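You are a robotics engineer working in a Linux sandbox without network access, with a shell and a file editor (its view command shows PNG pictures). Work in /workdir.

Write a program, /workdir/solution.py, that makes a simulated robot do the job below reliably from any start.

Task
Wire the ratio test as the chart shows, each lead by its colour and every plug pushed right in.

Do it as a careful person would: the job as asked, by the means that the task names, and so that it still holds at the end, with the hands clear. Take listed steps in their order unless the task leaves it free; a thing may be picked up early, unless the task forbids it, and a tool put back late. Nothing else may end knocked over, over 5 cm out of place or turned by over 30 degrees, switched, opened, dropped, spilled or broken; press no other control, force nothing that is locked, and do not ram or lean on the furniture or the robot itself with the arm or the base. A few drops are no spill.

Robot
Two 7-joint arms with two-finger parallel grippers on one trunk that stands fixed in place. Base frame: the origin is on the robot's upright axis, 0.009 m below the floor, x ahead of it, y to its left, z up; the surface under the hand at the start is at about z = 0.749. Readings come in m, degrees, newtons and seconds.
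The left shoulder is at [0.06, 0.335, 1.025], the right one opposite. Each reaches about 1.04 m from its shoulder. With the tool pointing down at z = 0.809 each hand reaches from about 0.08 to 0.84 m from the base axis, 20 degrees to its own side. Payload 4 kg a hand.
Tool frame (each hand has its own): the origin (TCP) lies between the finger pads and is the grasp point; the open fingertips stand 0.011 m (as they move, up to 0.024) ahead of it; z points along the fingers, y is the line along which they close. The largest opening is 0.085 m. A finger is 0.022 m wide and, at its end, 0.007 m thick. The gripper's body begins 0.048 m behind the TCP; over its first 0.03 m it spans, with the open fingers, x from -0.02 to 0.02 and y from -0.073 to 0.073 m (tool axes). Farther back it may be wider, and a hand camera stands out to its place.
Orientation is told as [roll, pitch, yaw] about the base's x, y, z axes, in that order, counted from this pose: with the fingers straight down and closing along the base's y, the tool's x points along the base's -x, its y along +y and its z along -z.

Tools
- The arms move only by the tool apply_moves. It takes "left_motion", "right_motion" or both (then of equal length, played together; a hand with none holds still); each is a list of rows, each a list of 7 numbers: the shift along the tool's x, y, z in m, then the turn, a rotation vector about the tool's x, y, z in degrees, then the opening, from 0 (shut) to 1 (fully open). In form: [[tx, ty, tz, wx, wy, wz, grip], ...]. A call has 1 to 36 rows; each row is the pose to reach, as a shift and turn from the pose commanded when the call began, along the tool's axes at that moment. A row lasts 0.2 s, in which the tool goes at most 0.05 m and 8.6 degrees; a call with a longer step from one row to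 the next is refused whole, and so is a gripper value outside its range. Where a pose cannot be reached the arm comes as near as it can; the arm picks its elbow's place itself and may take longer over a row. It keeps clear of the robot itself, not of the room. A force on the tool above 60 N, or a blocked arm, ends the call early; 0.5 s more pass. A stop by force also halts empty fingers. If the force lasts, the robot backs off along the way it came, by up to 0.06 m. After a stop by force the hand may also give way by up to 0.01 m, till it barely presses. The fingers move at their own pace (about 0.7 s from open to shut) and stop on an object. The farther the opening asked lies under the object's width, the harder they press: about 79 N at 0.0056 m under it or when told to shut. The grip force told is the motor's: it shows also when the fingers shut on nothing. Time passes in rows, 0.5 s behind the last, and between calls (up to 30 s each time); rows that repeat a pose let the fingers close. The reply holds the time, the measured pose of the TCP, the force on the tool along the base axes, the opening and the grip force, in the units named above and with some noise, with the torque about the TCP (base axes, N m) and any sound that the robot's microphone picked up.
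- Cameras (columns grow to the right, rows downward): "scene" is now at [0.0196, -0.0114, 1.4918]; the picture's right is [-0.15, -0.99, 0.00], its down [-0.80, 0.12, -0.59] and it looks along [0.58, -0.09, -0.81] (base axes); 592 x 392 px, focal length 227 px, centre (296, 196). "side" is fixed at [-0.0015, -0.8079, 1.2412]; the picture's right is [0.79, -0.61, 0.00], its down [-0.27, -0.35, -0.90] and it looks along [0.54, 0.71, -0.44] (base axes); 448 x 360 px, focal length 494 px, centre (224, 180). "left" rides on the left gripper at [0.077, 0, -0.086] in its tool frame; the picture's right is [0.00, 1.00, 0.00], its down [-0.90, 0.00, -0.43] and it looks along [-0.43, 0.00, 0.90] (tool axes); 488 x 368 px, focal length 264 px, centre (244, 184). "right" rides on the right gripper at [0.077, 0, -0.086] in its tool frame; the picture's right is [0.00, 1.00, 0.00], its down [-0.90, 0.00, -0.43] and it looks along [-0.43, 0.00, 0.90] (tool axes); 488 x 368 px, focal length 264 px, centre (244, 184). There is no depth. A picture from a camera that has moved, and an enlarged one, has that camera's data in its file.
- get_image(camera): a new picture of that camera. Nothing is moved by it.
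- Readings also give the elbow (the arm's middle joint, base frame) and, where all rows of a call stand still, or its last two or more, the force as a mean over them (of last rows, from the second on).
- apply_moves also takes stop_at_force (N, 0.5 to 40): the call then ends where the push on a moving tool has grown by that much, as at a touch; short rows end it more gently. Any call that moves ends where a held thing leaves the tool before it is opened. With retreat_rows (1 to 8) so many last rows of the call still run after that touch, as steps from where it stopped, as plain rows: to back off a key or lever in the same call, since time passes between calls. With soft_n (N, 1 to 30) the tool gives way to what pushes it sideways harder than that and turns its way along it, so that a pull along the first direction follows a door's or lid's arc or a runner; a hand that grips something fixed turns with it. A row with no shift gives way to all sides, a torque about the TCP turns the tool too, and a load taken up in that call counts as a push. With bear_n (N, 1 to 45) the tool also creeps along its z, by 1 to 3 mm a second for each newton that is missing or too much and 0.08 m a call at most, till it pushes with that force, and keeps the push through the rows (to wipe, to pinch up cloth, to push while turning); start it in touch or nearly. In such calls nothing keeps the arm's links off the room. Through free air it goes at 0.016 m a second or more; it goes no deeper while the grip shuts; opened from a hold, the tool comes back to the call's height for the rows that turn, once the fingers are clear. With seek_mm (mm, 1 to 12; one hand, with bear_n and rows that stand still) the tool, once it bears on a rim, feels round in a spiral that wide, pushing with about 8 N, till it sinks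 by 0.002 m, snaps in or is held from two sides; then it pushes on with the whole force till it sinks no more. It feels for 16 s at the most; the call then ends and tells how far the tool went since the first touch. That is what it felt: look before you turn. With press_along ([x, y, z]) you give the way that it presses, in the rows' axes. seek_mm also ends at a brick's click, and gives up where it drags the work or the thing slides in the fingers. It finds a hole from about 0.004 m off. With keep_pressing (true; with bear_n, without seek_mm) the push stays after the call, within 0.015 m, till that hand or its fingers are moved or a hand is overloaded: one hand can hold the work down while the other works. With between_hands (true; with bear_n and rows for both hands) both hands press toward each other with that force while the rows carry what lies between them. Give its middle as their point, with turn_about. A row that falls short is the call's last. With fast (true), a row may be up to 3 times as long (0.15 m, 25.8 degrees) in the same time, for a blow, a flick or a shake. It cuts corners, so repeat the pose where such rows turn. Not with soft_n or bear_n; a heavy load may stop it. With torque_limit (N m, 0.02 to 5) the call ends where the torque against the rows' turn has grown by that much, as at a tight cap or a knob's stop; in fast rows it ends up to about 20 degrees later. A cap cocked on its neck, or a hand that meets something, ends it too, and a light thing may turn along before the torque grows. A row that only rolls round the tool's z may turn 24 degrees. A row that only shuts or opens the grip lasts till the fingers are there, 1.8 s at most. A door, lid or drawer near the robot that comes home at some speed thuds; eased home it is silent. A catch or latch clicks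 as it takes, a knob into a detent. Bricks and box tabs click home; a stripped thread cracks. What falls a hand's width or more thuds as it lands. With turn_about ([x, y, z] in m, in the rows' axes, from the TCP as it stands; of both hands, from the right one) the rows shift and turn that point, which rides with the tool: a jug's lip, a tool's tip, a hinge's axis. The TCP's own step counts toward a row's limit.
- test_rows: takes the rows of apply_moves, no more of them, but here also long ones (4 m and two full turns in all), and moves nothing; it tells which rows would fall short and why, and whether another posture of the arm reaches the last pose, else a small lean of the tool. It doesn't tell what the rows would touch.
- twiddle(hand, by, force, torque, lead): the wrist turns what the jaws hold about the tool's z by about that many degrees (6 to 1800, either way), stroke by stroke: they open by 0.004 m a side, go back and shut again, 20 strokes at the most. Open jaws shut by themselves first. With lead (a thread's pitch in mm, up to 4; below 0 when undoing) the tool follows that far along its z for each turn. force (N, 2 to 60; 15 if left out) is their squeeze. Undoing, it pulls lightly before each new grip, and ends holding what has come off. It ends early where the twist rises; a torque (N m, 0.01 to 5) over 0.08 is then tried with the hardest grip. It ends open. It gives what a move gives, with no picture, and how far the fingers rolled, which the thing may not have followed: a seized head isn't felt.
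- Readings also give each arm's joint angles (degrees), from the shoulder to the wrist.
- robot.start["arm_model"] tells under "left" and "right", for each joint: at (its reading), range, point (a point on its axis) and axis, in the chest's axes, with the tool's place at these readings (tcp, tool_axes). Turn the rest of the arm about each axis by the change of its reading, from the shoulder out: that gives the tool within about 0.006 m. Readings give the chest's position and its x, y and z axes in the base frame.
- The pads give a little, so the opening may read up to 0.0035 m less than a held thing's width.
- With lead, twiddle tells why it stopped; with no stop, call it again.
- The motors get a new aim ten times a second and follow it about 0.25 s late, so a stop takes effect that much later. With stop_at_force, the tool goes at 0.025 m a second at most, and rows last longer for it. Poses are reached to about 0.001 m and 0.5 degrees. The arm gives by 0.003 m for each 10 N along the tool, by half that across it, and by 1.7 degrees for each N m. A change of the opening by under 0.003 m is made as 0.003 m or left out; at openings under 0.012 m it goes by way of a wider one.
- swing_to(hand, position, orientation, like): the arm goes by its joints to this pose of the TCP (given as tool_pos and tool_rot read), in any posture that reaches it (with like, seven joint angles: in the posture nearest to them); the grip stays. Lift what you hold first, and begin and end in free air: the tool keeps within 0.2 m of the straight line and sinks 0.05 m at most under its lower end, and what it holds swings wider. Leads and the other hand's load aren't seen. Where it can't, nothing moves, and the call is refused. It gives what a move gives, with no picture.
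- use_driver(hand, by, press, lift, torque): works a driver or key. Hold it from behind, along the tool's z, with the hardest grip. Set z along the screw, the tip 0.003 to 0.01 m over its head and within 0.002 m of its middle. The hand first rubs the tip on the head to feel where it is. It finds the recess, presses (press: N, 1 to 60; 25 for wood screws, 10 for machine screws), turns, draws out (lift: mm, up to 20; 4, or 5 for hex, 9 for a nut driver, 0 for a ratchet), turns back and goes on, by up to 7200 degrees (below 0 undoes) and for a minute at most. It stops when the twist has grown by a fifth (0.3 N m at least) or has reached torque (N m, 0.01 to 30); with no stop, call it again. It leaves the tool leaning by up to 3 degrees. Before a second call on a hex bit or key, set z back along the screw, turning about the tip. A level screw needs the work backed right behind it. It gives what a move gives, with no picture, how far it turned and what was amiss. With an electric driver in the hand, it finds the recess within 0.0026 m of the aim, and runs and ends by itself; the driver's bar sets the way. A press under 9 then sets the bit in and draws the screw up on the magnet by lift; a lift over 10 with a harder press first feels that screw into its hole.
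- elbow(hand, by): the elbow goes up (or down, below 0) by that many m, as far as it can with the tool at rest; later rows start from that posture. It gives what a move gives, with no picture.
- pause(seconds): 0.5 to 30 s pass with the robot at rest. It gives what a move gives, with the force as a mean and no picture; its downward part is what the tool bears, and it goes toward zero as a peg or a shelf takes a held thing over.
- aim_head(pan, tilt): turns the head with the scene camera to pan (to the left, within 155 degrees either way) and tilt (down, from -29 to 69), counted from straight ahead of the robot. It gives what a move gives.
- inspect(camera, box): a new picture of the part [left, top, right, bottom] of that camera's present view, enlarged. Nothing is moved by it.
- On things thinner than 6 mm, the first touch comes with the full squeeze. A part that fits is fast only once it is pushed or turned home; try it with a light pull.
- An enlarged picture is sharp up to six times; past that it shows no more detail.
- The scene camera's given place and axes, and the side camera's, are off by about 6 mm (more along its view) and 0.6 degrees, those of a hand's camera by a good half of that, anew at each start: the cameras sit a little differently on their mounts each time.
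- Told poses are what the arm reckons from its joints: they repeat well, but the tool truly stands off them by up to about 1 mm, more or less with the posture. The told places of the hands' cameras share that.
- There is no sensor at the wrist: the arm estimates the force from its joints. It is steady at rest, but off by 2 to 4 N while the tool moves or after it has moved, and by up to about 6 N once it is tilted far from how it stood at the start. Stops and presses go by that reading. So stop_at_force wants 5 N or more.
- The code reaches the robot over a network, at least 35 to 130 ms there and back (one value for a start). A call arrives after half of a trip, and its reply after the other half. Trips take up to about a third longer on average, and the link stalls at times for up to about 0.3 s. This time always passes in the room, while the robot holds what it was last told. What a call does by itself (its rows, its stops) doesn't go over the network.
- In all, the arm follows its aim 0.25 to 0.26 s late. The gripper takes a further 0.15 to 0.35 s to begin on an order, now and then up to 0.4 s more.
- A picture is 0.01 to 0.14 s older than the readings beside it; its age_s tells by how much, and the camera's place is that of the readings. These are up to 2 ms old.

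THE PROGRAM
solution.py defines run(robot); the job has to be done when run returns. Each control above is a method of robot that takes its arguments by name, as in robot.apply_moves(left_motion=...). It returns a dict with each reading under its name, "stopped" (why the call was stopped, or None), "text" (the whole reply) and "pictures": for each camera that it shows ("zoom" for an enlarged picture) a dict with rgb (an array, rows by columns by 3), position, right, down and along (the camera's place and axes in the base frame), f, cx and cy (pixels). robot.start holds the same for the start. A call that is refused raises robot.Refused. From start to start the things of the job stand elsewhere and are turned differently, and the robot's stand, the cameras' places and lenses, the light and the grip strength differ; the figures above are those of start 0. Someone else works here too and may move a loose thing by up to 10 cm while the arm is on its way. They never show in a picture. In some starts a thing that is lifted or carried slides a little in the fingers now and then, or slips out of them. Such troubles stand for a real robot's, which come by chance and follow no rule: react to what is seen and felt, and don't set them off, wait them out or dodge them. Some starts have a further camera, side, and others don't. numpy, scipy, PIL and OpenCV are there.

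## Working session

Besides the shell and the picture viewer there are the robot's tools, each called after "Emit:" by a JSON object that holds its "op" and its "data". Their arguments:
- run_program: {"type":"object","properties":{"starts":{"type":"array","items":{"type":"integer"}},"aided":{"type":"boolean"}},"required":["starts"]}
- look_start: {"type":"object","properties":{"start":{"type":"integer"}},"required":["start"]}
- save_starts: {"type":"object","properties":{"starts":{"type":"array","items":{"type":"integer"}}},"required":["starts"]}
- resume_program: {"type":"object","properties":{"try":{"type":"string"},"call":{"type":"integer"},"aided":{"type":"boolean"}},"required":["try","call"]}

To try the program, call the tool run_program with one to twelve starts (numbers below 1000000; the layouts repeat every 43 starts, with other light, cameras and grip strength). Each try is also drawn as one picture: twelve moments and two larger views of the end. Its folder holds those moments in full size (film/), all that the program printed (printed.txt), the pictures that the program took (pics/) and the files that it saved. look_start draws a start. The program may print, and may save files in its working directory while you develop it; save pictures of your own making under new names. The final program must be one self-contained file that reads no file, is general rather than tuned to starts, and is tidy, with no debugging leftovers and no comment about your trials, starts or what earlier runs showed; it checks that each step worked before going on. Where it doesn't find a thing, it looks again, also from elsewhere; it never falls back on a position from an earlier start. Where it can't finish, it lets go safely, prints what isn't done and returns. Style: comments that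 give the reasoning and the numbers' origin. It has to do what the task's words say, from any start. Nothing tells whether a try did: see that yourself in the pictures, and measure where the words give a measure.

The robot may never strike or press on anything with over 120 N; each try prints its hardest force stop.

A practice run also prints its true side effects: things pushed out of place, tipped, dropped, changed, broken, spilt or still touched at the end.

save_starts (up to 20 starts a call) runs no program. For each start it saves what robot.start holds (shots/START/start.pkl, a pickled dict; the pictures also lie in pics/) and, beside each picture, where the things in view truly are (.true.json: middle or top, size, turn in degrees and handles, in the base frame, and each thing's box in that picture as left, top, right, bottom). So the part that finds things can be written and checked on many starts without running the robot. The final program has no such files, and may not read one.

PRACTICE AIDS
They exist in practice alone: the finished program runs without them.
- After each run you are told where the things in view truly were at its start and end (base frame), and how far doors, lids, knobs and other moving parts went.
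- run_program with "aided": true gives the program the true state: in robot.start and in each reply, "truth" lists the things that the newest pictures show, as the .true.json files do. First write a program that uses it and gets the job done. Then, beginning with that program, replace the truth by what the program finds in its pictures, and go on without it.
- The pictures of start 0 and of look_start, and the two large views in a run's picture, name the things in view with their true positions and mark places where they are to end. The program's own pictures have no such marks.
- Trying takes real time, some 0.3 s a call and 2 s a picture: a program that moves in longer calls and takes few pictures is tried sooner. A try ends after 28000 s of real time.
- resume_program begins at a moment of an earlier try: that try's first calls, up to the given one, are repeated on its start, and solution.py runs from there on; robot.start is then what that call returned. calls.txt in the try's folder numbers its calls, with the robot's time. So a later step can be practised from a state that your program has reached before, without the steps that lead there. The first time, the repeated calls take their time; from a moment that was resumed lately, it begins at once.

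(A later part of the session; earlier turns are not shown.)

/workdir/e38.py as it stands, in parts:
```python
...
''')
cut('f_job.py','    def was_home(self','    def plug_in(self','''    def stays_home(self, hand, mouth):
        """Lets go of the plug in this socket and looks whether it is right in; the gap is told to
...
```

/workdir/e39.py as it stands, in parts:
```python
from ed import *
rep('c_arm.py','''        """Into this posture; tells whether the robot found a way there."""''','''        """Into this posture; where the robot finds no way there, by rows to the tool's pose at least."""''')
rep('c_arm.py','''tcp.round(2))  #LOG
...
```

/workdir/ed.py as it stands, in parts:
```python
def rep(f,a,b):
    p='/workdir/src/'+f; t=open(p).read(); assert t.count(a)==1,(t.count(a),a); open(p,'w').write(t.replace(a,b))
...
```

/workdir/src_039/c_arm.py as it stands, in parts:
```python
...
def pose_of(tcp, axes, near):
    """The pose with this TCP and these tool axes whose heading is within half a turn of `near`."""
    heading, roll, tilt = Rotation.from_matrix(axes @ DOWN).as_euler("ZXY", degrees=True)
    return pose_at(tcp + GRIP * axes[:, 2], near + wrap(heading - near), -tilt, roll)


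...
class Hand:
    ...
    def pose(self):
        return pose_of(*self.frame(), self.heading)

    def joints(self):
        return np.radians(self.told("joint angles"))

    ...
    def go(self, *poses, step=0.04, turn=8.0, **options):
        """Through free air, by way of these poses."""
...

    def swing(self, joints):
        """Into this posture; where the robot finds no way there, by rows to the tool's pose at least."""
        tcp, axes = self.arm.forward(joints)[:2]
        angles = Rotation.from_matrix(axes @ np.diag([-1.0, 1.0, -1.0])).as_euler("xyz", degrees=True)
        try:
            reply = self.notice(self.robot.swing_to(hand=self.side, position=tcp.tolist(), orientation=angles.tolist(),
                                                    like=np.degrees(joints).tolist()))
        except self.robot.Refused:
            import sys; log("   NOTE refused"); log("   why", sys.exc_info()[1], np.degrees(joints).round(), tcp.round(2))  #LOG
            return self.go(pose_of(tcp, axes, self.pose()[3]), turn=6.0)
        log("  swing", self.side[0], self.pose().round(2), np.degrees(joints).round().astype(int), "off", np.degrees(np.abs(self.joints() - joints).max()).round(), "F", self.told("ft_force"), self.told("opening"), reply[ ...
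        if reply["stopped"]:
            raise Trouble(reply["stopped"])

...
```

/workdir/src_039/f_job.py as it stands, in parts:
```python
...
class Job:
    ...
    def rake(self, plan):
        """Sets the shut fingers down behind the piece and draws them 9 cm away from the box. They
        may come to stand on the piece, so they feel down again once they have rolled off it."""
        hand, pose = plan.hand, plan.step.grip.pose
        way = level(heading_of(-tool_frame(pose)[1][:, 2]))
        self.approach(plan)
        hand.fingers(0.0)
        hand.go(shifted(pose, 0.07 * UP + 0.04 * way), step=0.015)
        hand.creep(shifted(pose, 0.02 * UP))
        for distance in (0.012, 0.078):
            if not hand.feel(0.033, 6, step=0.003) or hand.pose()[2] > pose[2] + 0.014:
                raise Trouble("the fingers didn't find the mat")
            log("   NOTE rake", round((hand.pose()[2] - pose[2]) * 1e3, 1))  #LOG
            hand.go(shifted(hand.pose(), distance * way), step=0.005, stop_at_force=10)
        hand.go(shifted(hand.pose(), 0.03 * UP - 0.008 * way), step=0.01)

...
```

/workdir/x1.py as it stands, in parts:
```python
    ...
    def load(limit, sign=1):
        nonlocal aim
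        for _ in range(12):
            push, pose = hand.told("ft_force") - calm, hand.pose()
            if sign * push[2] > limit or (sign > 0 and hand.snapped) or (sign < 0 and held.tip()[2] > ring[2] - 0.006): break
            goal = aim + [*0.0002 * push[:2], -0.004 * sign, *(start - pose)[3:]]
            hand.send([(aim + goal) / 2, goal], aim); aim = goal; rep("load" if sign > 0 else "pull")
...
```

Emit:
{"op": "resume_program", "data": {"try": "039_start63", "call": 266}}

```text
start 63: the program ran to its end; ended at 387 s after 6 calls; force stops 0; side effects: ww red lead a is still touched; picture: runs/041_start63/film.png
truly, at the start (base frame, m): red lead middle [0.378, 0.153, 0.749]; red plug middle [0.381, 0.376, 0.752], turned 179.0 degrees; red plug middle [0.357, -0.068, 0.752], turned -13.0 degrees; black lead middle [0.239, 0.023, 0.74]; black plug middle [0.276, 0.224, 0.752], turned -167.0 degrees; black plug middle [0.292, -0.135, 0.752], turned 81.0 degrees; yellow lead middle [0.396, 0.004, 0.749]; yellow plug middle [0.402, 0.248, 0.752], turned 2.0 degrees; yellow plug middle [0.398, -0.242, 0.752], turned -179.0 degrees; blue lead middle [0.331, 0.082, 0.748]; blue plug middle [0.304, 0.297, 0.752], turned 18.0 degrees; blue plug middle [0.316, -0.126, 0.752], turned -149.0 degrees; white lead middle [0.42, -0.013, 0.75]; white plug middle [0.442, 0.19, 0.752], turned 0.0 degrees; white plug middle [0.427, -0.196, 0.752], turned -93.0 degrees; standard transformer middle [0.562, 0.346, 0.795], turned -70.0 degrees
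truly, at the end (base frame, m): red lead middle [0.408, 0.53, 0.936]; red plug middle [0.371, 0.495, 1.083], turned 54.0 degrees; red plug middle [0.398, 0.589, 0.759], turned 77.0 degrees; black lead middle [0.239, 0.023, 0.74]; black plug middle [0.276, 0.224, 0.752], turned -167.0 degrees; black plug middle [0.292, -0.135, 0.752], turned 81.0 degrees; yellow lead middle [0.344, 0.119, 0.755]; yellow plug middle [0.471, 0.164, 0.752], turned -126.0 degrees; yellow plug middle [0.385, -0.085, 0.752], turned -158.0 degrees; blue lead middle [0.331, 0.082, 0.748]; blue plug middle [0.304, 0.297, 0.752], turned 19.0 degrees; blue plug middle [0.316, -0.126, 0.752], turned -149.0 degrees; white lead middle [0.554, 0.022, 0.846]; white plug middle [0.518, 0.071, 0.824], turned 112.0 degrees; white plug middle [0.548, -0.017, 0.824], turned 160.0 degrees; resistor board middle [0.533, -0.706, 0.753], turned -87.0 degrees
[-19.0, -35.9, 25.5, 137.6, -67.4, 13.7, 33.8] 0.0121
  [ -13.  -34.   15.  137. -101.  -15.   32.] refused
   [-16. -35.  20. 137. -84.  -1.  33.] ok
   [ -13.  -34.   15.  137. -101.  -15.   32.] ok
  [  -7.  -36.    8.  137. -112.  -25.   31.] ok
  [   0.  -33.    4.  137. -121.  -37.   28.] ok
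  [   6.  -25.    3.  136. -124.  -43.   25.] ok
```

```bash
cd /workdir && cat > e40.py <<'E'
from ed import *
rep('c_arm.py','''    def swing(self, joints):
        """Into this posture; where the robot finds no way there, by rows to the tool's pose at least."""''','''    def swing(self, joints, halvings=2):
        """Into this posture. The robot may find no way for a swing that turns a held lead far,
        so that is done by halves; failing this, rows bring the tool to its pose at least."""''')
rep('c_arm.py','''            return self.go(pose_of(tcp, axes, self.pose()[3]), turn=6.0)
''','''            if not halvings or np.abs(joints - self.joints()).max() > np.radians(45):
                return self.go(pose_of(tcp, axes, self.pose()[3]), turn=6.0)
            self.swing((self.joints() + joints) / 2, halvings - 1)
            return self.swing(joints, halvings - 1)
''')
rep('f_job.py','''distance * way), step=0.005, stop_at_force=10)''','''distance * way), step=0.0025, stop_at_force=10)''')
E
python3 e40.py && python3 build.py && cat src/a_geo.py src/b_leads.py | grep -v "#LOG"
```

```text
2051 lines
import itertools
from typing import NamedTuple

import cv2
import numpy as np
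from numpy.lib.stride_tricks import sliding_window_view
from scipy import linalg, ndimage, optimize
from scipy.spatial.transform import Rotation

UP = np.array([0.0, 0.0, 1.0])


class Trouble(Exception):
    """A step didn't work."""


def level(heading):
    """Level unit vector that points `heading` degrees left of the base's x."""
    return np.array([np.cos(np.radians(heading)), np.sin(np.radians(heading)), 0.0])


def heading_of(vector):
    return float(np.degrees(np.arctan2(vector[1], vector[0])))


def wrap(angle):
    return (angle + 180.0) % 360.0 - 180.0


def length(vector):
    return float(np.linalg.norm(vector))


def short(wanted, value):
    """By how much the value falls short of what is wanted."""
    return np.maximum(0.0, wanted - value)


class Picture:
    """A picture with its camera. `mount` is how the camera truly sits against its told
    place: a shift (m) and a rotation vector (rad) in the camera's own axes."""

    def __init__(self, data, mount):
        self.data = data
        self.rgb, self.f = data["rgb"], data["f"]
        self.centre = np.array([data["cx"], data["cy"]]) - 0.5  # told from the pixel's corner
        told = np.column_stack([data["right"], data["down"], data["along"]])
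        self.position = data["position"] + told @ mount[:3]
        self.axes = told @ cv2.Rodrigues(mount[3:])[0]

    def project(self, points):
        local = (np.asarray(points) - self.position) @ self.axes
        return self.centre + self.f * local[..., :2] / np.maximum(local[..., 2:], 1e-3)

    def ray(self, pixel):
        direction = self.axes @ np.r_[(np.asarray(pixel) - self.centre) / self.f, 1.0]
        return direction / length(direction)

    def on_level(self, pixel, z):
        ray = self.ray(pixel)
        return self.position + ray * (z - self.position[2]) / ray[2]


class Sheet:
    """A level grid on which pictures are redrawn true to scale, as if seen from above.
    Its rows run against `heading` and its columns to the right of it."""

    def __init__(self, middle, heading, depth, width, cell):
        self.middle, self.heading, self.cell = np.array(middle, float), heading, cell
        self.shape = (2 * round(depth / cell / 2) + 1, 2 * round(width / cell / 2) + 1)
        self.half = (np.array(self.shape) - 1) / 2
        self.axes = np.array([level(heading + 180), level(heading - 90)])

    def point(self, cells):
        return self.middle + ((np.asarray(cells) - self.half) * self.cell) @ self.axes

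    def cells(self, points):
        return (np.asarray(points) - self.middle) @ self.axes.T / self.cell + self.half

    def points(self):
        return self.point(np.moveaxis(np.indices(self.shape), 0, -1))

    def draw(self, picture, image=None):
        """The picture (or an image derived from it) on this sheet, and where it was seen."""
        image = np.float32(picture.rgb if image is None else image)
        pixels = np.float32(picture.project(self.points()))
        seen = np.all((pixels >= 0) & (pixels <= np.array(image.shape[1::-1]) - 1), axis=-1)
        drawn = cv2.remap(image, pixels, None, cv2.INTER_LINEAR, borderMode=cv2.BORDER_REPLICATE)
        return drawn, seen

    def sample(self, image, points, outside=0.0):
        where = np.moveaxis(self.cells(points), -1, 0)
        return ndimage.map_coordinates(image, where, order=1, cval=outside, output=np.float32)


def peaks(score, floor, apart):
    """Cells of the local maxima over `floor`, strongest first."""
    window = np.ones((2 * int(apart) + 1,) * 2, np.uint8)
    found = np.argwhere((score >= cv2.dilate(score, window)) & (score > floor))
    return sorted(found, key=lambda cell: -score[tuple(cell)])


def ring_means(image, cell, inner, outer, sectors):
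    """For every cell, the image's mean in each sector of a ring round it."""
    reach = int(outer / cell + 1)
    y, x = np.mgrid[-reach:reach + 1, -reach:reach + 1]
    radius = np.hypot(x, y)
    ring = np.clip(radius - inner / cell + 0.5, 0, 1) * np.clip(outer / cell - radius + 0.5, 0, 1)
    sector = (np.arctan2(y, x) / (2 * np.pi) * sectors).round() % sectors
    kernels = [ring * (sector == k) for k in range(sectors)]
    return np.array([cv2.filter2D(image, -1, np.float32(k / k.sum())) for k in kernels])


DISC = 0.00825


def disc_centre(picture, near):
    """Middle of the socket disc that lies within 1.5 mm of `near`, from a circle fitted
    to its rim; parts of the rim that something hides fall out of the fit."""
    spokes = np.array([level(angle) for angle in range(0, 360, 6)])
    radii = DISC + np.linspace(-0.0025, 0.0025, 51)
    pixels = picture.project(near + spokes[:, None] * radii[:, None])
    green = ndimage.map_coordinates(np.float32(picture.rgb[..., 1]), pixels[..., ::-1].T, order=1).T
    rise = ndimage.gaussian_filter1d(green, 3, order=1, mode="nearest")
    rim = spokes[:, :2] * radii[rise.argmax(axis=1), None]
    fit = optimize.least_squares(lambda c: np.linalg.norm(rim - c[:2], axis=1) - c[2],
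                                 [0, 0, DISC], loss="cauchy", f_scale=0.0002, x_scale=0.001, gtol=1e-12)
    return near + [*fit.x[:2], 0], fit.x[2]


def find_discs(picture, sheet):
    """Socket discs on the sheet as (place, is red). Both kinds are dark in the green
    channel and have white panel all round."""
    drawn, seen = sheet.draw(picture)
    green = np.log(drawn[..., 1] + 15)
    inside = ring_means(green, sheet.cell, 0.004, 0.007, 8).max(axis=0)
    outside = ring_means(green, sheet.cell, 0.0095, 0.0115, 8).min(axis=0)
    redness = np.log(drawn[..., 0] + 15) - green
    red = (ring_means(redness, sheet.cell, 0.004, 0.007, 1)
           - ring_means(redness, sheet.cell, 0.0095, 0.0115, 1))[0]
    seen = ndimage.minimum_filter(seen, int(0.024 / sheet.cell))
    score = (outside - inside) * seen
    return [(sheet.point(cell), red[tuple(cell)] > 0.4)
            for cell in peaks(score, 0.55, 0.008 / sheet.cell)]
from a_geo import *  #DEV

COLOURS = ("red", "black", "yellow", "blue", "white")
RED, BLACK, YELLOW, BLUE, WHITE, MAT, UNSEEN = range(7)

# Plug, measured along its axis from the place where it is gripped (m).
TIP, SHOULDER, TAIL, NECK = 0.034, 0.018, -0.011, -0.022
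PIN_RADIUS, PLUG_RADIUS, CORD_RADIUS = 0.002, 0.0062, 0.0023


class Piece(NamedTuple):
    """A plug or a stretch of cord that lies somewhere. A plug heads where its pin points;
    a cord that is `aloft` hangs over the mat."""
    colour: int
    place: np.ndarray
    heading: float
    score: float
    is_plug: bool
    aloft: bool = False


def chroma(rgb):
    """Log ratios of red and of blue to green: the same in light and in shade."""
    logs = np.log(rgb + 6.0)
    return logs[..., [0, 2]] - logs[..., [1]]


def mat_colour(rgb):
    """The bench mat's colour among these pixels: that of those near the greenest in hue."""
    hues = chroma(rgb)
    greenest = np.median(hues[hues.sum(axis=1) <= np.percentile(hues.sum(axis=1), 20)], axis=0)
    away = np.linalg.norm(hues - greenest, axis=1)
    return np.median(rgb[away < 0.2 + away.min()], axis=0)


def label_colours(picture, sheet, wanted):
    """The sheet's cells labelled as a lead's colour, MAT or UNSEEN. Light and cast differ from
    picture to picture and from place to place, so each cell is compared with the mat round it."""
    drawn, seen = sheet.draw(picture, cv2.GaussianBlur(np.float32(picture.rgb), (0, 0), 0.7))
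    seen &= wanted
    labels = np.full(sheet.shape, UNSEEN, np.uint8)
    if seen.sum() < 200:
        return labels

    def spread(image):
        return cv2.GaussianBlur(np.float32(image), (0, 0), 0.007 / sheet.cell)
    logs, usual = np.log(drawn + 6), mat_colour(drawn[seen][::5])
    greenness = np.clip(-chroma(usual).mean(), 0.22, 0.45)
    is_mat = seen & (np.linalg.norm(chroma(drawn) - chroma(usual), axis=-1) < 0.4 * greenness)
    for _ in range(2):
        mat = (spread(logs * is_mat[..., None]) + 1e-3 * np.log(usual + 6)) / (spread(is_mat)[..., None] + 1e-3)
        red, green, blue = np.moveaxis(logs - mat, -1, 0)
        greyer = (red + blue) / 2 - green
        is_grey, is_red = greyer > 0.65 * greenness, (red - green > 0.7) & (red - blue > 0.55)
        # Each limit lies about half way between the mat and the palest look of that colour.
        labels[:] = MAT
        labels[(green - greyer < -0.65) | is_grey] = BLACK
        labels[(red > 0.5) & (blue > 0.38) & (green > 0.2)] = WHITE
        labels[ndimage.binary_dilation(is_red, iterations=2)] = MAT  # red and green blur to grey
        labels[(blue - green > 0.35) & (blue - red > 0.3)] = BLUE
        labels[is_red] = RED
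        labels[(red - blue > 0.5) & (green - blue > 0.3 * (red - blue))] = YELLOW
        is_mat = ndimage.binary_erosion(seen & (labels == MAT), iterations=2)
    # Blur widens a bright lead; its true edge is where its contrast has fallen to about half.
    contrast = np.float32(np.linalg.norm(drawn + 6 - np.exp(mat), axis=-1))
    for colour in (RED, YELLOW, BLUE, WHITE):
        own = labels == colour
        labels[own & (contrast < 0.5 * cv2.dilate(contrast * own, disc(0.007, sheet)))] = MAT
    labels[~seen] = UNSEEN
    return labels


def disc(diameter, sheet):
    size = 2 * round(diameter / sheet.cell / 2 - 0.5) + 1
    return cv2.getStructuringElement(cv2.MORPH_ELLIPSE, (size, size))


def distances(mask, sheet):
    """For each cell, how far the mask reaches round it."""
    return cv2.distanceTransform(np.uint8(mask), cv2.DIST_L2, 5) * sheet.cell


def bench_top(labels, sheet):
    """The cells that lie on the bench: within the outline of the largest patch of mat. Its front
    edge is straight; what bulges out there is floor that looks green beside an overhanging pin."""
    mat = cv2.morphologyEx(np.uint8(labels == MAT), cv2.MORPH_OPEN, disc(0.015, sheet))
    patches, count = ndimage.label(cv2.morphologyEx(mat, cv2.MORPH_CLOSE, disc(0.021, sheet)))  # across the leads
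    if count == 0:
        raise Trouble("the bench mat isn't in view")
    rows = np.arange(sheet.shape[0])[:, None]
    mat = patches == 1 + np.bincount(patches.ravel())[1:].argmax()
    mat = np.uint8(mat & (rows <= ndimage.median_filter((mat * rows).max(axis=0), round(0.25 / sheet.cell))))
    hull = cv2.fillConvexPoly(np.zeros_like(mat), cv2.convexHull(cv2.findNonZero(mat)), 1)
    return cv2.erode(hull, disc(0.007, sheet)) > 0


def heights_of(labels, sheet):
    """How high the things on the mat stand: what is thin is a cord, what is thick a plug."""
    heights = np.zeros(sheet.shape, np.float32)
    for colour, (width, radius) in itertools.product(range(MAT), ((0.003, CORD_RADIUS), (0.009, PLUG_RADIUS))):
        mask = cv2.morphologyEx(np.uint8(labels == colour), cv2.MORPH_OPEN, disc(width, sheet))
        heights = np.maximum(heights, np.float32(2 * radius) * mask)
    return heights


def plug_patches():
    """Points (along, across) on a lying plug: the two halves of its body, its two flanks,
    the room beside and beyond the pin, the pin, and the cord's root."""
    def patch(along, across):
        return np.array(list(itertools.product(np.linspace(*along), across)))
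    body, pin = (TAIL + 0.001, SHOULDER - 0.001, 14), (SHOULDER + 0.002, TIP - 0.002, 7)
    return [patch(body, (0.0015, 0.0035, 0.005)), patch(body, (-0.0015, -0.0035, -0.005)),
            patch(body, (-0.0105, -0.0085, 0.0085, 0.0105)),
            np.vstack([patch((SHOULDER + 0.0022, SHOULDER + 0.007, 4), (-0.005, -0.004, 0.004, 0.005)),
                       patch((TAIL - 0.006, TAIL - 0.002, 3), (-0.0055, 0.0055))]),
            patch(pin, (-0.0008, 0.0008)), patch((TIP + 0.003, TIP + 0.009, 4), (-0.001, 0.001)),
            patch((NECK - 0.008, TAIL - 0.002, 9), (-0.001, 0.001))]


def find_plugs(labels, sheet, colour, allowed):
    """Plugs of this colour lying on the sheet, the surest first."""
    def soft(mask):
        return cv2.GaussianBlur(np.float32(mask), (0, 0), 0.001 / sheet.cell)
    highlight = disc(0.007 if colour == BLACK else 0.003, sheet)
    mask = cv2.morphologyEx(np.uint8(labels == colour), cv2.MORPH_CLOSE, highlight)
    own, gold = soft(mask), soft(labels == YELLOW) * 0.7 + soft(labels < MAT) * 0.3
    patches = plug_patches()
    points, ends = np.vstack(patches), np.cumsum([len(p) for p in patches])

    def fit(poses):
        angle = np.radians(poses[:, 2:])
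        x = poses[:, :1] + points[:, 0] * np.cos(angle) - points[:, 1] * np.sin(angle)
        y = poses[:, 1:2] + points[:, 0] * np.sin(angle) + points[:, 1] * np.cos(angle)
        places = np.split(np.dstack([x, y, 0 * x]), ends[:-1], axis=1)
        left, right, flanks, corners, pin, beyond, root = (
            sheet.sample(gold if k == 4 else own, p).mean(axis=1) for k, p in enumerate(places))
        return (left * right - 0.6 * flanks - 0.9 * corners + 0.3 * pin - 0.3 * beyond + 0.3 * root) / 1.5

    def around(pose, shifts, turns):
        return pose + np.array(list(itertools.product(shifts, shifts, turns)))

    thick = cv2.GaussianBlur(np.float32(mask), (0, 0), 0.005 / sheet.cell)
    middles = [cell for cell in peaks(thick * allowed, 0.45, 0.005 / sheet.cell) if thick[tuple(cell)] < 0.97]
    found = []
    for cell in middles[:30]:
        poses = around(np.r_[sheet.point(cell)[:2], 0], np.linspace(-0.01, 0.01, 9), range(0, 360, 12))
        for shift, turn in ((0.003, 8), (0.001, 2.5)):
            poses = around(poses[fit(poses).argmax()], np.linspace(-shift, shift, 7), np.linspace(-turn, turn, 7))
        scores = fit(poses)
        x, y, heading = poses[scores.argmax()]
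        found.append(Piece(colour, np.array([x, y, sheet.middle[2]]), wrap(heading), float(scores.max()), True))
    plugs = []
    for plug in sorted(found, key=lambda plug: -plug.score):
        if plug.score > 0.35 and all(length(plug.place - other.place) > 0.02 for other in plugs):
            plugs.append(plug)
    return plugs


def find_cords(labels, sheet, colour, allowed):
    """Straight stretches of this colour's cord on the sheet, about a centimetre apart."""
    cells = np.argwhere((labels == colour) & allowed)
    points, cords = sheet.point(cells), []
    for point in points[np.unique(cells // round(0.012 / sheet.cell), axis=0, return_index=True)[1]]:
        near = points[np.linalg.norm(points - point, axis=1) < 0.014]
        if len(near) * sheet.cell ** 2 > 60e-6:  # half of what 28 mm of cord cover
            spreads, axes = np.linalg.eigh(np.cov(near[:, :2].T))
            if spreads[0] < 0.0022 ** 2 and spreads[1] > 0.007 ** 2:
                cords.append(Piece(colour, near.mean(axis=0), heading_of(axes[:, 1]), 1.0, False))
    return cords
```

```bash
cd /workdir && cat src/d_bench.py | grep -v "#LOG"
```

```text
from c_arm import *  #DEV

SOCKETS = ("STANDARD S1", "STANDARD S2", "COMPARATOR NK", "COMPARATOR NL", "COMPARATOR XK",
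           "COMPARATOR XL", "BURDEN OUT", "BURDEN IN", "UNDER TEST S1", "UNDER TEST S2")
SOCKET_IS_RED = [True, False, True, False, True, False, False, True, True, False]
PITCH = 0.040
# Per instrument: its sockets, and at that pitch its width, its reach in front of and behind
# the sockets, and the height of its panel (m).
INSTRUMENTS = (((0, 1), 0.115, 0.035, 0.081, 0.075), ((2, 3, 4, 5), 0.198, 0.032, 0.092, 0.066),
               ((6, 7), 0.095, 0.033, 0.082, 0.066), ((8, 9), 0.105, 0.035, 0.081, 0.075))


def print_pattern(pictures, sheet):
    """What is printed on a panel at the sheet's height, free of light and cast."""
    pattern = np.zeros(sheet.shape, np.float32)
    for picture in pictures:
        drawn, seen = sheet.draw(picture, picture.rgb[..., 1])
        logs = np.log(drawn + 15)
        fine, coarse = (cv2.GaussianBlur(logs, (0, 0), blur / sheet.cell) for blur in (0.0012, 0.004))
        pattern[seen] = np.clip(fine - coarse, -0.2, 0.2)[seen]
    return pattern


class Instrument:
    """One of the four boxes. Its origin is the middle of its sockets; it heads away from the robot."""

    def __init__(self, spec, places, scale, pictures):
        self.numbers = spec[0]
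        self.width, self.front, self.back, self.height = np.array(spec[1:]) * scale
        own = places[list(self.numbers)]
        self.origin, self.heading = own.mean(axis=0), heading_of(own[0] - own[-1]) - 90
        self.offsets = dict(zip(self.numbers, (own - self.origin) @ level(self.heading + 90)))
        self.pattern = print_pattern(pictures, self.panel(self.origin, self.heading, 0))

    def at(self, back, left, up=0.0):
        return self.origin + back * level(self.heading) + left * level(self.heading + 90) + up * UP

    def corners(self, up):
        return np.array([self.at(back, side * self.width / 2, up) for back, side in
                         ((-self.front, 1), (-self.front, -1), (self.back, -1), (self.back, 1))])

    def away(self, point):
        """The level way to this point from the nearest place on the box."""
        back, left = ((point - self.origin) @ level(self.heading + turn) for turn in (0, 90))
        nearest = self.at(np.clip(back, -self.front, self.back), np.clip(left, -self.width / 2, self.width / 2))
        return (point - nearest) * [1, 1, 0]

    def shell(self):
        """Points on the box's rim and top, for the gripper to keep clear of."""
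        top = self.corners(0.0)
        rim = [np.linspace(a, b, int(length(b - a) / 0.008)) for a, b in zip(top, np.roll(top, 1, axis=0))]
        face = np.linspace(np.linspace(top[0], top[1], 7), np.linspace(top[3], top[2], 7), 5).reshape(-1, 3)
        return np.vstack([*rim, face, face - 0.035 * UP])

    def panel(self, origin, heading, margin):
        return Sheet(origin + (self.back - self.front) / 2 * level(heading), heading,
                     self.front + self.back - 0.016 + 2 * margin, self.width - 0.016 + 2 * margin, 0.001)

    def match(self, pictures, origin, heading, reach):
        """Best fit of the panel's print within `reach` of there: (score, origin, heading)."""
        sheet = self.panel(origin, heading, reach)
        scores = cv2.matchTemplate(print_pattern(pictures, sheet), self.pattern, cv2.TM_CCORR)
        best = np.array(np.unravel_index(scores.argmax(), scores.shape))
        shift = (best - (np.array(scores.shape) - 1) / 2) * sheet.cell @ sheet.axes
        return float(scores.max() / np.square(self.pattern).sum()), origin + shift, heading

    def shows_empty(self, number, pictures):
        """Whether the socket's middle looks as it did before any plug was in. The likeness is
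        about 0.98 then, and under 0.8 with a plug of any colour in it."""
        sheet = self.panel(self.origin, self.heading, 0)
        row, column = sheet.cells(self.at(0, self.offsets[number])).round().astype(int)
        window = np.s_[row - 6:row + 7, column - 6:column + 7]
        return np.corrcoef(print_pattern(pictures, sheet)[window].ravel(), self.pattern[window].ravel())[0, 1] > 0.87

    def follow(self, pictures):
        """Finds the box again by its panel's print; tells whether it did. With plugs and cords
        on the panel the fit is still 0.6; at a wrong place it is under 0.3."""
        def best(origin, heading, turns, reach):
            return max((self.match(pictures, origin, heading + t, reach) for t in turns), key=lambda m: m[0])
        found = here = self.match(pictures, self.origin, self.heading, 0.0)
        if here[0] < 0.75:
            found = best(self.origin, self.heading, range(-4, 5), 0.008)
        if found[0] < 0.5:
            found = best(self.origin, self.heading, range(-42, 43, 3), 0.12)
            found = best(*found[1:], np.arange(-2, 2.1, 0.5), 0.004)
        if found[0] > max(0.4, here[0] + 0.08):
            _, self.origin, self.heading = found
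        return found[0] > 0.4


def adjust(sights, places, cameras, felt=()):
    """Fits the sockets' places and the cameras' mounts to all sights of the sockets, each
    (camera, picture data, socket numbers, pixels), and to the heights at which the comparator's
    panel was `felt`. The mounts are held toward zero by their told errors: 6 mm and 0.6 degrees
    for the head, about half of that for the hands."""
    spread = np.concatenate([np.repeat([0.006, 0.0105], 3) * (1 if c.name == "scene" else 0.5) for c in cameras])

    def unpack(x):
        return x[:places.size].reshape(-1, 3), dict(zip(cameras, x[places.size:].reshape(-1, 6)))

    def misses(x):
        points, mounts = unpack(x)
        seen = [(Picture(data, mounts[camera]).project(points[numbers]) - pixels).ravel() / 0.4
                for camera, data, numbers, pixels in sights]
        flat = [np.diff(points[list(spec[0]), 2]) / 0.0002 for spec in INSTRUMENTS]
        return np.concatenate([*seen, *flat, (points[3, 2] - np.array(felt)) / 0.0001, x[places.size:] / spread])

    fit = optimize.least_squares(misses, np.r_[places.ravel(), 0 * spread], x_scale=0.001)
    fit = optimize.least_squares(misses, fit.x, x_scale=0.001, loss="cauchy", f_scale=3.0)
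    points, mounts = unpack(fit.x)
    for camera in cameras:
        camera.mount = mounts[camera]
    return points, 0.4 * np.abs(fit.fun).max()


class Bench:
    """What is known of the bench: the instruments, the height of the mat, and the leads on it."""

    def __init__(self, robot, hands):
        self.robot, self.hands, self.head = robot, hands, Camera(robot, "scene")
        self.first_pictures = None  # of the boxes before any lead hung over them
        self.seated = {}  # socket number: colour of the plug that is home in it
        self.portraits = {}  # socket number: how its plug looked just after it was pushed home

    def aim(self, pan, tilt):
        self.robot.aim_head(pan=float(pan), tilt=float(np.clip(tilt, -29, 69)))
        self.head.take()

    def sockets_from_head(self, sheet):
        """The ten sockets from left to right, at the sheet's height, and the pictures."""
        corners = sheet.point(list(itertools.product(*((0, n) for n in sheet.shape))))
        pictures, discs = self.head.cover(corners, 950), []
        for picture in pictures:
            for place, is_red in find_discs(picture, sheet):
                if all(length(place - other) > 0.01 for other, _ in discs):
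                    discs.append((place, is_red))
        pairs = [(a, b) for a, b in itertools.permutations(discs, 2)
                 if a[1] != b[1] and a[0][1] > b[0][1] and abs(length(a[0] - b[0]) / PITCH - 1) < 0.18]
        row = [disc for pair in sorted(pairs, key=lambda pair: -pair[0][0][1]) for disc in pair]
        if [is_red for _, is_red in row] != SOCKET_IS_RED:
            raise Trouble("the ten sockets aren't all in view")
        return np.array([place for place, _ in row]), pictures

    @staticmethod
    def sight(camera, picture, places):
        """Where this picture shows the sockets. Those of one colour are 8 cm apart or more, so
        a disc within 3.5 cm of a socket's rough place is that socket."""
        low, high = places.min(axis=0), places.max(axis=0)
        sheet = Sheet((low + high) / 2, 0, *(high - low)[:2] + 0.1, 0.001)
        numbers, pixels = [], []
        for place, is_red in find_discs(picture, sheet):
            away = np.linalg.norm(places - place, axis=1) + (np.array(SOCKET_IS_RED) != is_red)
            if away.min() < 0.035 and length(place - picture.position) < 0.0014 * picture.f:
                numbers.append(int(away.argmin()))
                pixels.append(picture.project(disc_centre(picture, place)[0]))
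        return camera, picture.data, numbers, np.reshape(pixels, (-1, 2))

    def sight_by_hand(self, hand, target, turn, tilt, places):
        """The sockets as this hand's camera sees them from 24 cm off the target; nothing
        where the arm has no easy posture for that."""
        for less in (0, 15, 30):
            pose = looking_at(target, self.heading + turn, tilt - less, 0.24)
            postures = [start for _, start, _ in hand.arm.postures([pose])]
            if postures:
                hand.glide([shifted((hand.pose() + pose) / 2, 0.04 * UP), pose],
                           min(postures, key=lambda posture: length(posture - hand.joints())))
                hand.go(hand.pose())  # lets the arm settle: the picture is older than its reading
                return [self.sight(hand.camera, hand.camera.take(), places)]
        return []

    def feel_height(self, hand, place):
        """The height at which this hand's shut fingers meet the bare panel at this place;
        nothing where the arm has no easy posture for that."""
        for turn in (0, 45, -45, 90, -90):
            pose = pose_at(place + (FINGERTIP - GRIP + 0.012) * UP, self.heading + turn, 0)
            over = shifted(pose, 0.06 * UP)
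            for _, posture, _ in hand.arm.postures([over, pose]):
                hand.glide([shifted(over, 0.08 * UP), over], posture)
                hand.fingers(0.0)
                hand.go(pose, step=0.01)
                touched = hand.feel(0.02, 5, step=0.001)
                height = fingertips(hand.pose(), 0)[:, 2].mean()
                hand.go(over, step=0.02)
                hand.park(shifted(over, 0.08 * UP))
                if not touched:
                    raise Trouble("the comparator isn't where it was seen")
                return [height]
        return []

    def survey(self):
        """Finds the sockets roughly by the head, then exactly, and with them the cameras'
        mounts, from views of both hands at different turns and tilts. The views leave the
        height open by up to 4 mm, a third of a plug's thickness, so that is felt."""
        # The sheet's height is a first guess only: a bench with low boxes on it.
        places, _ = self.sockets_from_head(Sheet([0.62, 0, 0.81], 0, 0.5, 1.15, 0.001))
        self.middle = places.mean(axis=0)
        self.heading = heading_of(places[:4].mean(axis=0) - places[6:].mean(axis=0)) - 90
        self.aim(heading_of(self.middle) / 2 + self.heading / 2, 55)
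        sights = []
        for hand, out in zip(self.hands, (1, -1)):
            row = places[::out]  # from this hand's end
            for first, last, turn, tilt in ((0, 3, 50, 25), (0, 3, 0, 45), (5, 9, -15, 60), (2, 6, -55, 30), (0, 2, -50, 40)):
                sights += self.sight_by_hand(hand, row[first:last].mean(axis=0), turn * out, tilt, places)
            hand.park(shifted(hand.pose(), 0.06 * UP))
        pictures = self.head.cover(self.field(), 900)
        sights += [self.sight(self.head, picture, places) for picture in pictures]
        counts = np.bincount([n for sight in sights if sight[0] is not self.head for n in sight[2]], minlength=10)
        cameras = [self.head, *(hand.camera for hand in self.hands)]
        places, worst = adjust(sights, places, cameras)
        if counts.min() < 2 or worst > 4:
            raise Trouble("the views of the sockets don't agree")
        felt = [height for hand in self.hands for height in self.feel_height(hand, places[3:5].mean(axis=0))]
        places, _ = adjust(sights, places, cameras, felt)
        pictures = [Picture(picture.data, self.head.mount) for picture in pictures]
        self.scale = np.mean(np.linalg.norm(places[::2] - places[1::2], axis=1)) / PITCH
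        self.instruments = [Instrument(spec, places, self.scale, pictures) for spec in INSTRUMENTS]
        self.z = float(np.mean([box.origin[2] - box.height for box in self.instruments]))

    def field(self, margin=0.0):
        """Corners of the part of the bench that holds the instruments and the leads."""
        ahead, left = level(self.heading), level(self.heading + 90)
        return np.array([self.middle + back * ahead + side * (half + margin) * left + up * UP
                         for back, half, up in ((0.11 + margin, 0.42, 0.0), (-0.31, 0.46, -0.07)) for side in (1, -1)])

    def floor_sheet(self, cell):
        middle = self.middle - 0.15 * level(self.heading)
        return Sheet([*middle[:2], self.z + PLUG_RADIUS], self.heading, 0.5, 1.05, cell)

    def box_of(self, number):
        return next(box for box in self.instruments if number in box.numbers)

    def socket(self, number):
        box = self.box_of(number)
        return box.at(0, box.offsets[number])

    def plug_shell(self, number):
        """Points round a plug that is in this socket."""
        return np.array([self.socket(number) + PLUG_RADIUS * level(angle) + up * UP
                         for angle in range(0, 360, 45) for up in (0.01, 0.03)])

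    def obstacles(self, but=None):
        """Points on everything rigid that the gripper has to keep clear of, `but` that socket's plug."""
        return np.vstack([*(box.shell() for box in self.instruments), *map(self.plug_shell, set(self.seated) - {but})])

    def labels(self, pictures, sheet):
        """Colour labels of the bench top on this sheet; the instruments count as unseen."""
        merged = np.full(sheet.shape, UNSEEN, np.uint8)
        for picture in pictures:
            free = np.ones(sheet.shape, np.uint8)
            for box in self.instruments:
                corners = np.vstack([box.corners(0), box.corners(-box.height)]) - picture.position
                shadow = picture.position + corners * (sheet.middle[2] - picture.position[2]) / corners[:, 2:]
                cv2.fillConvexPoly(free, cv2.convexHull(np.int32(sheet.cells(shadow)[:, ::-1].round())), 0)
            labels = label_colours(picture, sheet, cv2.erode(free, disc(0.005, sheet)) > 0)
            merged = np.where(labels != UNSEEN, labels, merged)
        return merged

    def from_above(self, hand, out):
        """This hand's picture of its half of the bench, from over the boxes' fronts. It shows
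        what the boxes hide from the head. The lower part, with the fingers, is cut off."""
        pose = looking_at(self.middle - 0.11 * level(self.heading) + 0.19 * out * level(self.heading + 90), self.heading, 10, 0.28)
        for _, posture, _ in hand.arm.postures([pose]):
            hand.glide([pose], posture)
            hand.go(hand.pose())
            picture = hand.camera.take()
            hand.park()
            picture.rgb = picture.rgb[:int(picture.centre[1] + 0.09 * picture.f)]
            return [picture]
        return []

    def look(self, by_hands=False):
        """A new look from the head, with the hands at rest; `by_hands`, through their cameras too."""
        above = [picture for hand, out in zip(self.hands, (1, -1)) if by_hands for picture in self.from_above(hand, out)]
        for margin in (0.0, 0.1):
            pictures = self.head.cover(self.field(margin), 900)
            if all(box.follow(pictures) for box in self.instruments):
                break
        else:
            raise Trouble("an instrument isn't to be seen any more")
        self.sheet, self.pictures, self.first_pictures = self.floor_sheet(0.001), pictures, self.first_pictures or pictures
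        self.map = self.labels(above + pictures, self.sheet)
        self.top = bench_top(self.map, self.sheet)
        self.map[~self.top] = UNSEEN
        for number in list(self.seated):
            if self.box_of(number).shows_empty(number, pictures):
                del self.seated[number]
        self.portraits = {number: self.portraits.get(number, self.portrait(number, 0.0)) for number in self.seated}

    def portrait(self, number, margin):
        """The upper end of this socket's plug in the last look, drawn upright at 0.2 mm a cell."""
        socket, more = self.socket(number), round(margin / 0.0002)
        up, aside = 0.0002 * np.mgrid[100 - more:190 + more, -30 - more:31 + more][..., None]
        points = socket + up * UP + aside * level(heading_of(socket) + 90)

        def inside(picture):
            pixels = picture.project(points)
            return min(pixels.min(), (picture.rgb.shape[1::-1] - pixels).min())
        picture = max(self.pictures, key=inside)
        return cv2.remap(np.float32(picture.rgb), np.float32(picture.project(points)), None, cv2.INTER_CUBIC)

    def risen(self):
        """The sockets whose plugs show higher than when they went home, by more than the 1.4 mm
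        that their play and the head's pixels account for. A cord that is drawn along under a
        plug's body can work it up. Other cords may pass before it, so each cell's difference
        counts only up to a few times the grain."""
        numbers = []
        for number, before in self.portraits.items():
            shifts = sliding_window_view(self.portrait(number, 0.006), before.shape)[15:, 15:-15, 0]
            misfit = [np.minimum(np.abs(row - before).max(axis=-1), 20).mean(axis=(1, 2)).min() for row in shifts]
            rise = 0.0002 * np.argmin(misfit) - 0.003
            if rise > 0.0015 and min(misfit) < misfit[15] - 2:
                numbers.append(number)
        return numbers

    def hanging_ends(self, colour):
        """The lower ends of what hangs in this colour before the boxes, where the lines of sight
        meet the map. The boxes have the leads' colours, so on them only what has changed counts."""
        sheet, points, ahead = self.sheet, self.sheet.points(), level(self.heading)
        then, now, coloured = np.zeros((*sheet.shape, 3)), np.zeros((*sheet.shape, 3)), np.zeros(sheet.shape, bool)
        for logs, pictures in ((then, self.first_pictures), (now, self.pictures)):
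            for picture in pictures:
                drawn, seen = sheet.draw(picture, cv2.GaussianBlur(picture.rgb, (0, 0), 0.8))
                logs[seen] = np.log(drawn[seen] + 15)
        for picture in self.pictures:
            coloured |= label_colours(picture, sheet, True) == colour
        near = disc(0.003, sheet)
        changed = np.maximum(now - cv2.dilate(then, near), cv2.erode(then, near) - now).max(axis=-1) > 0.25
        mask = np.where(self.map == UNSEEN, coloured & changed, self.map == colour)
        mask = cv2.morphologyEx(np.uint8(mask), cv2.MORPH_OPEN, near)
        parts, ends = ndimage.label(cv2.dilate(mask, disc(0.009, sheet)))[0] * mask, []
        for part in np.flatnonzero(np.bincount(parts.ravel()) > 100)[1:]:  # 2 cm of cord
            cells = points[parts == part]
            cells = cells[np.linalg.norm(cells - cells[(cells @ ahead).argmin()], axis=1) < 0.03]
            place, heading = cells.mean(axis=0), heading_of(np.linalg.eigh(np.cov(cells[:, :2].T))[1][:, 1])
            box = min(self.instruments, key=lambda box: length(box.away(place)))
            # A box's upper edge shows 2 cm behind its sockets' place on the map.
            if length(box.away(place)) < 0.035 and (place - box.origin) @ ahead < 0.03 and abs(level(heading) @ level(heading_of(place))) > 0.65:
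                ends.append(Piece(colour, place, heading, 1.0, False, True))
        return ends
```

```bash
cd /workdir && cat src/e_grip.py | grep -v "#LOG"
```

```text
from d_bench import *  #DEV

# A plug is picked with the camera on its cord's side and the fingers leaning 15 degrees toward
# the pin. Turned upright, it is then held from the front, with the wrist clear above the
# panels and the camera looking down past the plug at the pin and the socket.
PICK_TILT = -15.0
FIRM = 0.0035  # least bite with which a plug keeps its place under a hard push
FETCH_OPENING = 0.03  # for a plug that hangs up to 45 degrees askew between the pads


class Grip(NamedTuple):
    """A way to take a piece: the hand's pose when its fingers touch down, how far toward the
    pin from the usual place it holds, and what speaks against it."""
    pose: np.ndarray
    slide: float
    cost: float


def opening_for(piece):
    """2 mm of room on each side of a plug. For a cord, the least that is taken up directly,
    or more where it hangs at an unknown height and so isn't quite where it shows."""
    return 0.0165 if piece.is_plug else 0.022 if piece.aloft else 0.0125


def bite(pose, piece, mat_z):
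    """How far the fingertips reach past the axis of a piece that lies on the mat."""
    tcp, axes = tool_frame(pose)
    axis = piece.place + np.linspace(TAIL, SHOULDER, 30)[:, None] * level(piece.heading)
    axis[:, 2] = mat_z + (PLUG_RADIUS if piece.is_plug else CORD_RADIUS)
    x, _, z = ((axis - tcp) @ axes).T
    return float((FINGERTIP - z)[abs(x) <= PAD].max(initial=-1))


def best_grip(piece, labels, sheet, bench, gap, in_reach):
    """The grip with which the fingers get deepest beside this piece, past whatever else lies
    there, `gap` clear of the boxes and `in_reach`; or None."""
    local = Sheet(piece.place, piece.heading, 0.1, 0.08, 0.001)
    around = ndimage.map_coordinates(labels, np.moveaxis(sheet.cells(local.points()), -1, 0), order=0, cval=MAT)
    on_axis = abs(np.arange(local.shape[1]) - local.half[1]) * local.cell < opening_for(piece) / 2 + 0.001
    around[(around == piece.colour) & on_axis] = MAT
    heights, obstacles = bench.z + heights_of(around, local), bench.obstacles()
    obstacles = obstacles[np.argsort(np.linalg.norm(obstacles - piece.place, axis=1))[:400]]
    # (turn from the piece's heading, tilt, slide); the upright ones only serve to lay it elsewhere.
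    ways = [(turn, 0.0, slide) for turn in (180, 0) for slide in ((0.003, 0.015, -0.009) if piece.is_plug else (0,))]
    ways += [(180, PICK_TILT, slide) for slide in (0.0, 0.003, -0.003) if piece.is_plug]
    rolls = [roll for roll in sorted(range(-24, 25, 4), key=abs) if piece.is_plug or abs(roll) <= 8]
    grips = []
    for turn, tilt, slide in ways:
        for roll in rolls:
            pose = pose_at(piece.place + slide * level(piece.heading), piece.heading + turn, tilt, roll)
            tips = fingertips(pose, opening_for(piece))
            pose[2] += bench.z - tips[:, 2].min()
            if gripper_gap(pose, obstacles, opening_for(piece)) > gap:
                tips = fingertips(pose, opening_for(piece))
                lift = (local.sample(heights, tips) - tips[:, 2]).max()
                pose[2] += lift
                depth = bite(pose, piece, bench.z)
                cost = 1000 * lift + abs(roll) / 5 + 60 * abs(slide) + 4 * (tilt != PICK_TILT or depth < FIRM)
                if depth > (0.001 if piece.is_plug else -0.0005):
                    grips.append(Grip(pose, slide, cost + 2 * (tilt == PICK_TILT and depth < FIRM)))
                break
    return next((grip for grip in sorted(grips, key=lambda grip: grip.cost) if in_reach(grip.pose)), None)


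def rake_for(piece, bench, in_reach):
    """The pose in which the shut fingers stand on the mat between a box and a piece that lies
    too near it to be gripped, or None. Leaning 30 degrees from the box, they and their
    linkage need 13 mm of room."""
    away = min((box.away(piece.place) for box in bench.instruments), key=length)
    if length(away) > 0.06:
        return None
    way = level(heading_of(away))
    for room, side in itertools.product((0.0155, 0.019, 0.023), (1, -1)):
        behind = min(0.014, length(away) - room)
        pose = pose_at(piece.place, heading_of(way) + 90 * side, 0, 30 * side)
        tips = fingertips(pose, 0)
        pose = shifted(pose, (bench.z - tips[:, 2].min()) * UP - (behind + ((tips - piece.place) @ way).max()) * way)
        if gripper_gap(pose, bench.obstacles(), 0) > 0.001 and in_reach(pose):
            return Grip(pose, 0.0, 300 * short(0.008, behind))
    return None


def fetch_for(end, bench, in_reach):
    """The grip that takes a hanging end, or None. How far it is from the head isn't known, so
    the fingers go along the line of sight till they are 3 mm from a box or the mat."""
    sight, obstacles = end.place - bench.head.view().position, bench.obstacles()
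    places = end.place - np.arange(0, 0.12, 0.002)[:, None] * sight / length(sight)

    def clear(pose):
        tips = fingertips(pose, FETCH_OPENING)[::4]
        return (tips[:, 2].min() > bench.z + 0.003 and gripper_gap(pose, obstacles, FETCH_OPENING) > 0.002
                and all(max(length(box.away(tip)), tip[2] - box.origin[2]) > 0.003 for box in bench.instruments for tip in tips))
    for turn, tilt in itertools.product((0, 20, -20, 35, -35), (40, 25)):
        pose = next(filter(clear, (pose_at(place, heading_of(sight) + turn, tilt) for place in places)), None)
        if pose is not None and in_reach(pose):
            return Grip(pose, 0.0, 30 * length(pose[:3] - end.place) + abs(turn) / 30)
    return None


def find_pin(picture, expected):
    """The gold pin in an enlarged picture of the held plug, where it points straight down:
    the pixel of its tip, and the row where the plug's body begins to hide it."""
    red, green, blue = np.moveaxis(cv2.GaussianBlur(np.float32(picture.rgb), (0, 0), 1.2) + 1, -1, 0)
    # Green over blue, free of cast and shade: about 0.3 on the pin, under 0.1 on its mirror image
    # in the panel, none on the print, the discs or the fingers.
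    blue *= np.median(green / blue)
    gold = np.clip(((green - blue) / (green + blue + 40) - 0.05) / 0.13, 0, 1)
    gold *= np.clip((green / red - 0.35) / 0.15, 0, 1)  # not a red plug
    gold = ndimage.grey_closing(gold, (1, 21))  # down its middle the pin mirrors the socket's disc
    half = round(PIN_RADIUS * picture.f / length(expected - picture.position))
    core, side = cv2.blur(gold, (2 * half - 7, 1)), cv2.blur(gold, (7, 1))
    left, right = np.roll(side, half + 6, axis=1), np.roll(side, -half - 6, axis=1)
    # The tip is where a bar that is no wider than the pin ends; a yellow plug or cord is wider.
    bar = cv2.blur(core - 0.35 * (left + right) - 0.3 * np.maximum(left, right), (1, half))
    ending = np.roll(bar, half // 2, axis=0) - 0.5 * np.roll(cv2.blur(core, (1, 5)), -4, axis=0)
    u, v = picture.project(expected).round().astype(int)
    window = np.zeros(gold.shape, bool)
    window[max(v - 8 * half, 2 * half):v + 8 * half, max(u - half, 0):u + half] = True
    row, column = np.unravel_index((ending * window).argmax(), gold.shape)
    if ending[row, column] < 0.3:
        return None
    on = (core - np.minimum(left, right))[:, column] > 0.4 * core[row - half // 2, column]
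    runs = ndimage.label(ndimage.binary_closing(on, np.ones(5)))[0]
    rows = np.flatnonzero(on & (runs == runs[row - half // 2]))
    if not half / 2 < len(rows) < 7 * half:
        return None
    end = gold[rows[-1] - half:rows[-1], column - half - 4:column + half + 5].mean(axis=0)
    middle = column + np.average(np.arange(-half - 4, half + 5), weights=end)
    return np.array([middle, rows[-1] + 0.5]), rows[0] - 0.5


def find_ring(picture, near, scale, is_red):
    """The bright metal ring of a red or a black socket within 7 mm of `near`, or None."""
    sheet = Sheet(near, 0, 0.026, 0.026, 0.0002)
    red, green, _ = cv2.split(np.log(sheet.draw(picture, cv2.GaussianBlur(picture.rgb, (0, 0), 1))[0] + 15))
    redness = np.median(ring_means(red - green, sheet.cell, 0.004, 0.006, 12), axis=0)
    hole, ring, rim = (ring_means(green, sheet.cell, a * scale, b * scale, 12)
                       for a, b in ((0.0015, 0.0021), (0.0025, 0.003), (0.0035, 0.0045)))
    score = np.sort(ring - np.maximum(hole, rim), axis=0)[2:8].mean(axis=0)
    score[(np.linalg.norm(sheet.points() - near, axis=-1) > 0.007) | ((redness > 0.35) != is_red)] = 0
    if score.max() < 0.15:
        return None
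    return sheet.point(ndimage.center_of_mass(np.clip(score - 0.7 * score.max(), 0, None)))


def gap_under(picture, mouth, scale):
    """How far the plug in the socket near `mouth` stands over the socket's disc, from a close
    picture. The disc's front edge gives the socket's exact place. The plug may lean by 2 degrees
    about its tip, so both its body's lower edge and its bright upper rim are fitted."""
    shades = np.log(cv2.GaussianBlur(np.float32(picture.rgb), (0, 0), 1) + 10)
    arc = np.array([level(heading_of(picture.position - mouth) + turn) for turn in range(-75, 76, 10)])

    def contrast(points, step):
        """Across each of these edges; limited, so that a cord that crosses one can't outweigh it."""
        ahead, behind = (cv2.remap(shades, np.float32(picture.project(points + side * step)), None, cv2.INTER_LINEAR)
                         for side in (1, -1))
        return np.clip(ahead - behind, -0.3, 0.3).mean(axis=1)
    middles = Sheet(mouth, 0, 0.006, 0.006, 0.0001).points().reshape(-1, 1, 3)
    fit = contrast(middles + DISC * scale * arc, 0.0002 * arc).mean(axis=1)
    middle = middles[fit > fit.max() - 0.01].mean(axis=0) + 0.0005 * UP  # the disc's thickness
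    stands = np.mgrid[-0.036:0.036:7j, -0.036:0.036:7j, -0.001:0.006:36j].reshape(3, -1, 1).transpose(1, 2, 0)
    leans, gaps = stands * [1, 1, 0], stands * UP
    lower, upper = (
        contrast(middle + gaps + scale * ((SHOULDER - along) * UP + (TIP - along) * leans + PLUG_RADIUS * arc[3:-3]), 0.0003 * UP)
        for along in (SHOULDER, TAIL))
    fit = np.abs(lower).mean(axis=1) + upper.mean(axis=1)
    return gaps[fit > fit.max() - 0.04, 0, 2].mean()


class Held:
    """How a plug sits in the fingers. The pads keep it in the tool's x-z plane, where it can
    slide along itself, lie deeper or shallower, and turn."""

    def __init__(self, hand, scale, slide, depth, turn=0.0):
        self.hand, self.scale = hand, scale
        self.state, self.aside = np.array([slide, depth, turn]), 0.0

    def local(self, along, across=0.0, state=None):
        """A point of the plug from the TCP in tool axes; `across` counts away from the hand."""
        slide, depth, turn = self.state if state is None else state
        angle = np.radians(turn - PICK_TILT)
        axis, normal = np.array([-np.cos(angle), 0, np.sin(angle)]), np.array([np.sin(angle), 0, np.cos(angle)])
        return [0, self.aside, GRIP] + (along * self.scale + slide) * axis + (across * self.scale + depth) * normal

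    def tip(self):
        tcp, axes = self.hand.frame()
        return tcp + axes @ self.local(TIP)

    def upright(self, tip, heading):
        """The hand's pose that has the plug point straight down with its tip there."""
        pose = pose_at([0, 0, 0], heading, 90 + PICK_TILT - np.clip(self.state[2], -6, 18))
        tcp, axes = tool_frame(pose)
        return shifted(pose, tip - tcp - axes @ self.local(TIP))

    def assume_tipped(self):
        """The body hides the pin of a plug that was picked with its tail held up by the cord.
        That takes a turn of about 16 degrees, and its tip lay on the mat then."""
        if self.state[2] == 0:
            self.state += [0, PLUG_RADIUS - PIN_RADIUS - TIP * np.sin(np.radians(16)), 16]

    def measure(self, picture, touch):
        """Updates the plug's place from a close picture; tells whether the pin shows in it. The
        length of pin that shows gives the turn, and then the tip's row the slide. `touch` is the
        hand's frame when the tip last stood on a panel, and that panel's height; it adds the depth."""
        seen = find_pin(picture, self.tip())
        tcp, axes = self.hand.frame()
        size = length(self.tip() - picture.position) / picture.f

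        def misses(state):
            def row(along, across):
                return picture.project(tcp + axes @ self.local(along, across, state))[1]
            out = list((state - self.state) / [0.0015, 0.0008, 5.0])
            if seen is not None:
                out += [(row(TIP - 0.0005, -0.0013) - seen[0][1]) * size / 0.0001,
                        (row(SHOULDER, -PLUG_RADIUS) - seen[1]) * size / 0.0003]
            if touch is not None:
                tcp_then, axes_then, panel = touch
                out.append(((tcp_then + axes_then @ self.local(TIP, 0, state))[2] - panel) / 0.0001)
            return out
        self.state = optimize.least_squares(misses, self.state, x_scale=[0.001, 0.001, 1]).x
        if seen is not None:
            self.aside += (seen[0][0] - picture.project(self.tip())[0]) * size
        if self.hand.width() < THIN or np.any(np.abs(self.state) > [0.009, 0.011, 28]):
            raise Trouble("the plug has slid too far in the fingers")
        return seen is not None
```

```bash
cd /workdir; python3 - <<'E'
import json,glob
for t in json.load(open(sorted(glob.glob('shots/1/pics/*scene*.true.json'))[0])):
    if 'lead' not in str(t.get('name')) and 'plug' not in str(t.get('name')): print(str(t)[:170])
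E
ls runs/039_start72/pics | head -5
```

```text
000_left.json
000_left.png
000_right.json
000_right.png
000_scene.jsonTraceback (most recent call last):
  File "<stdin>", line 3, in <module>
AttributeError: 'str' object has no attribute 'get'
```

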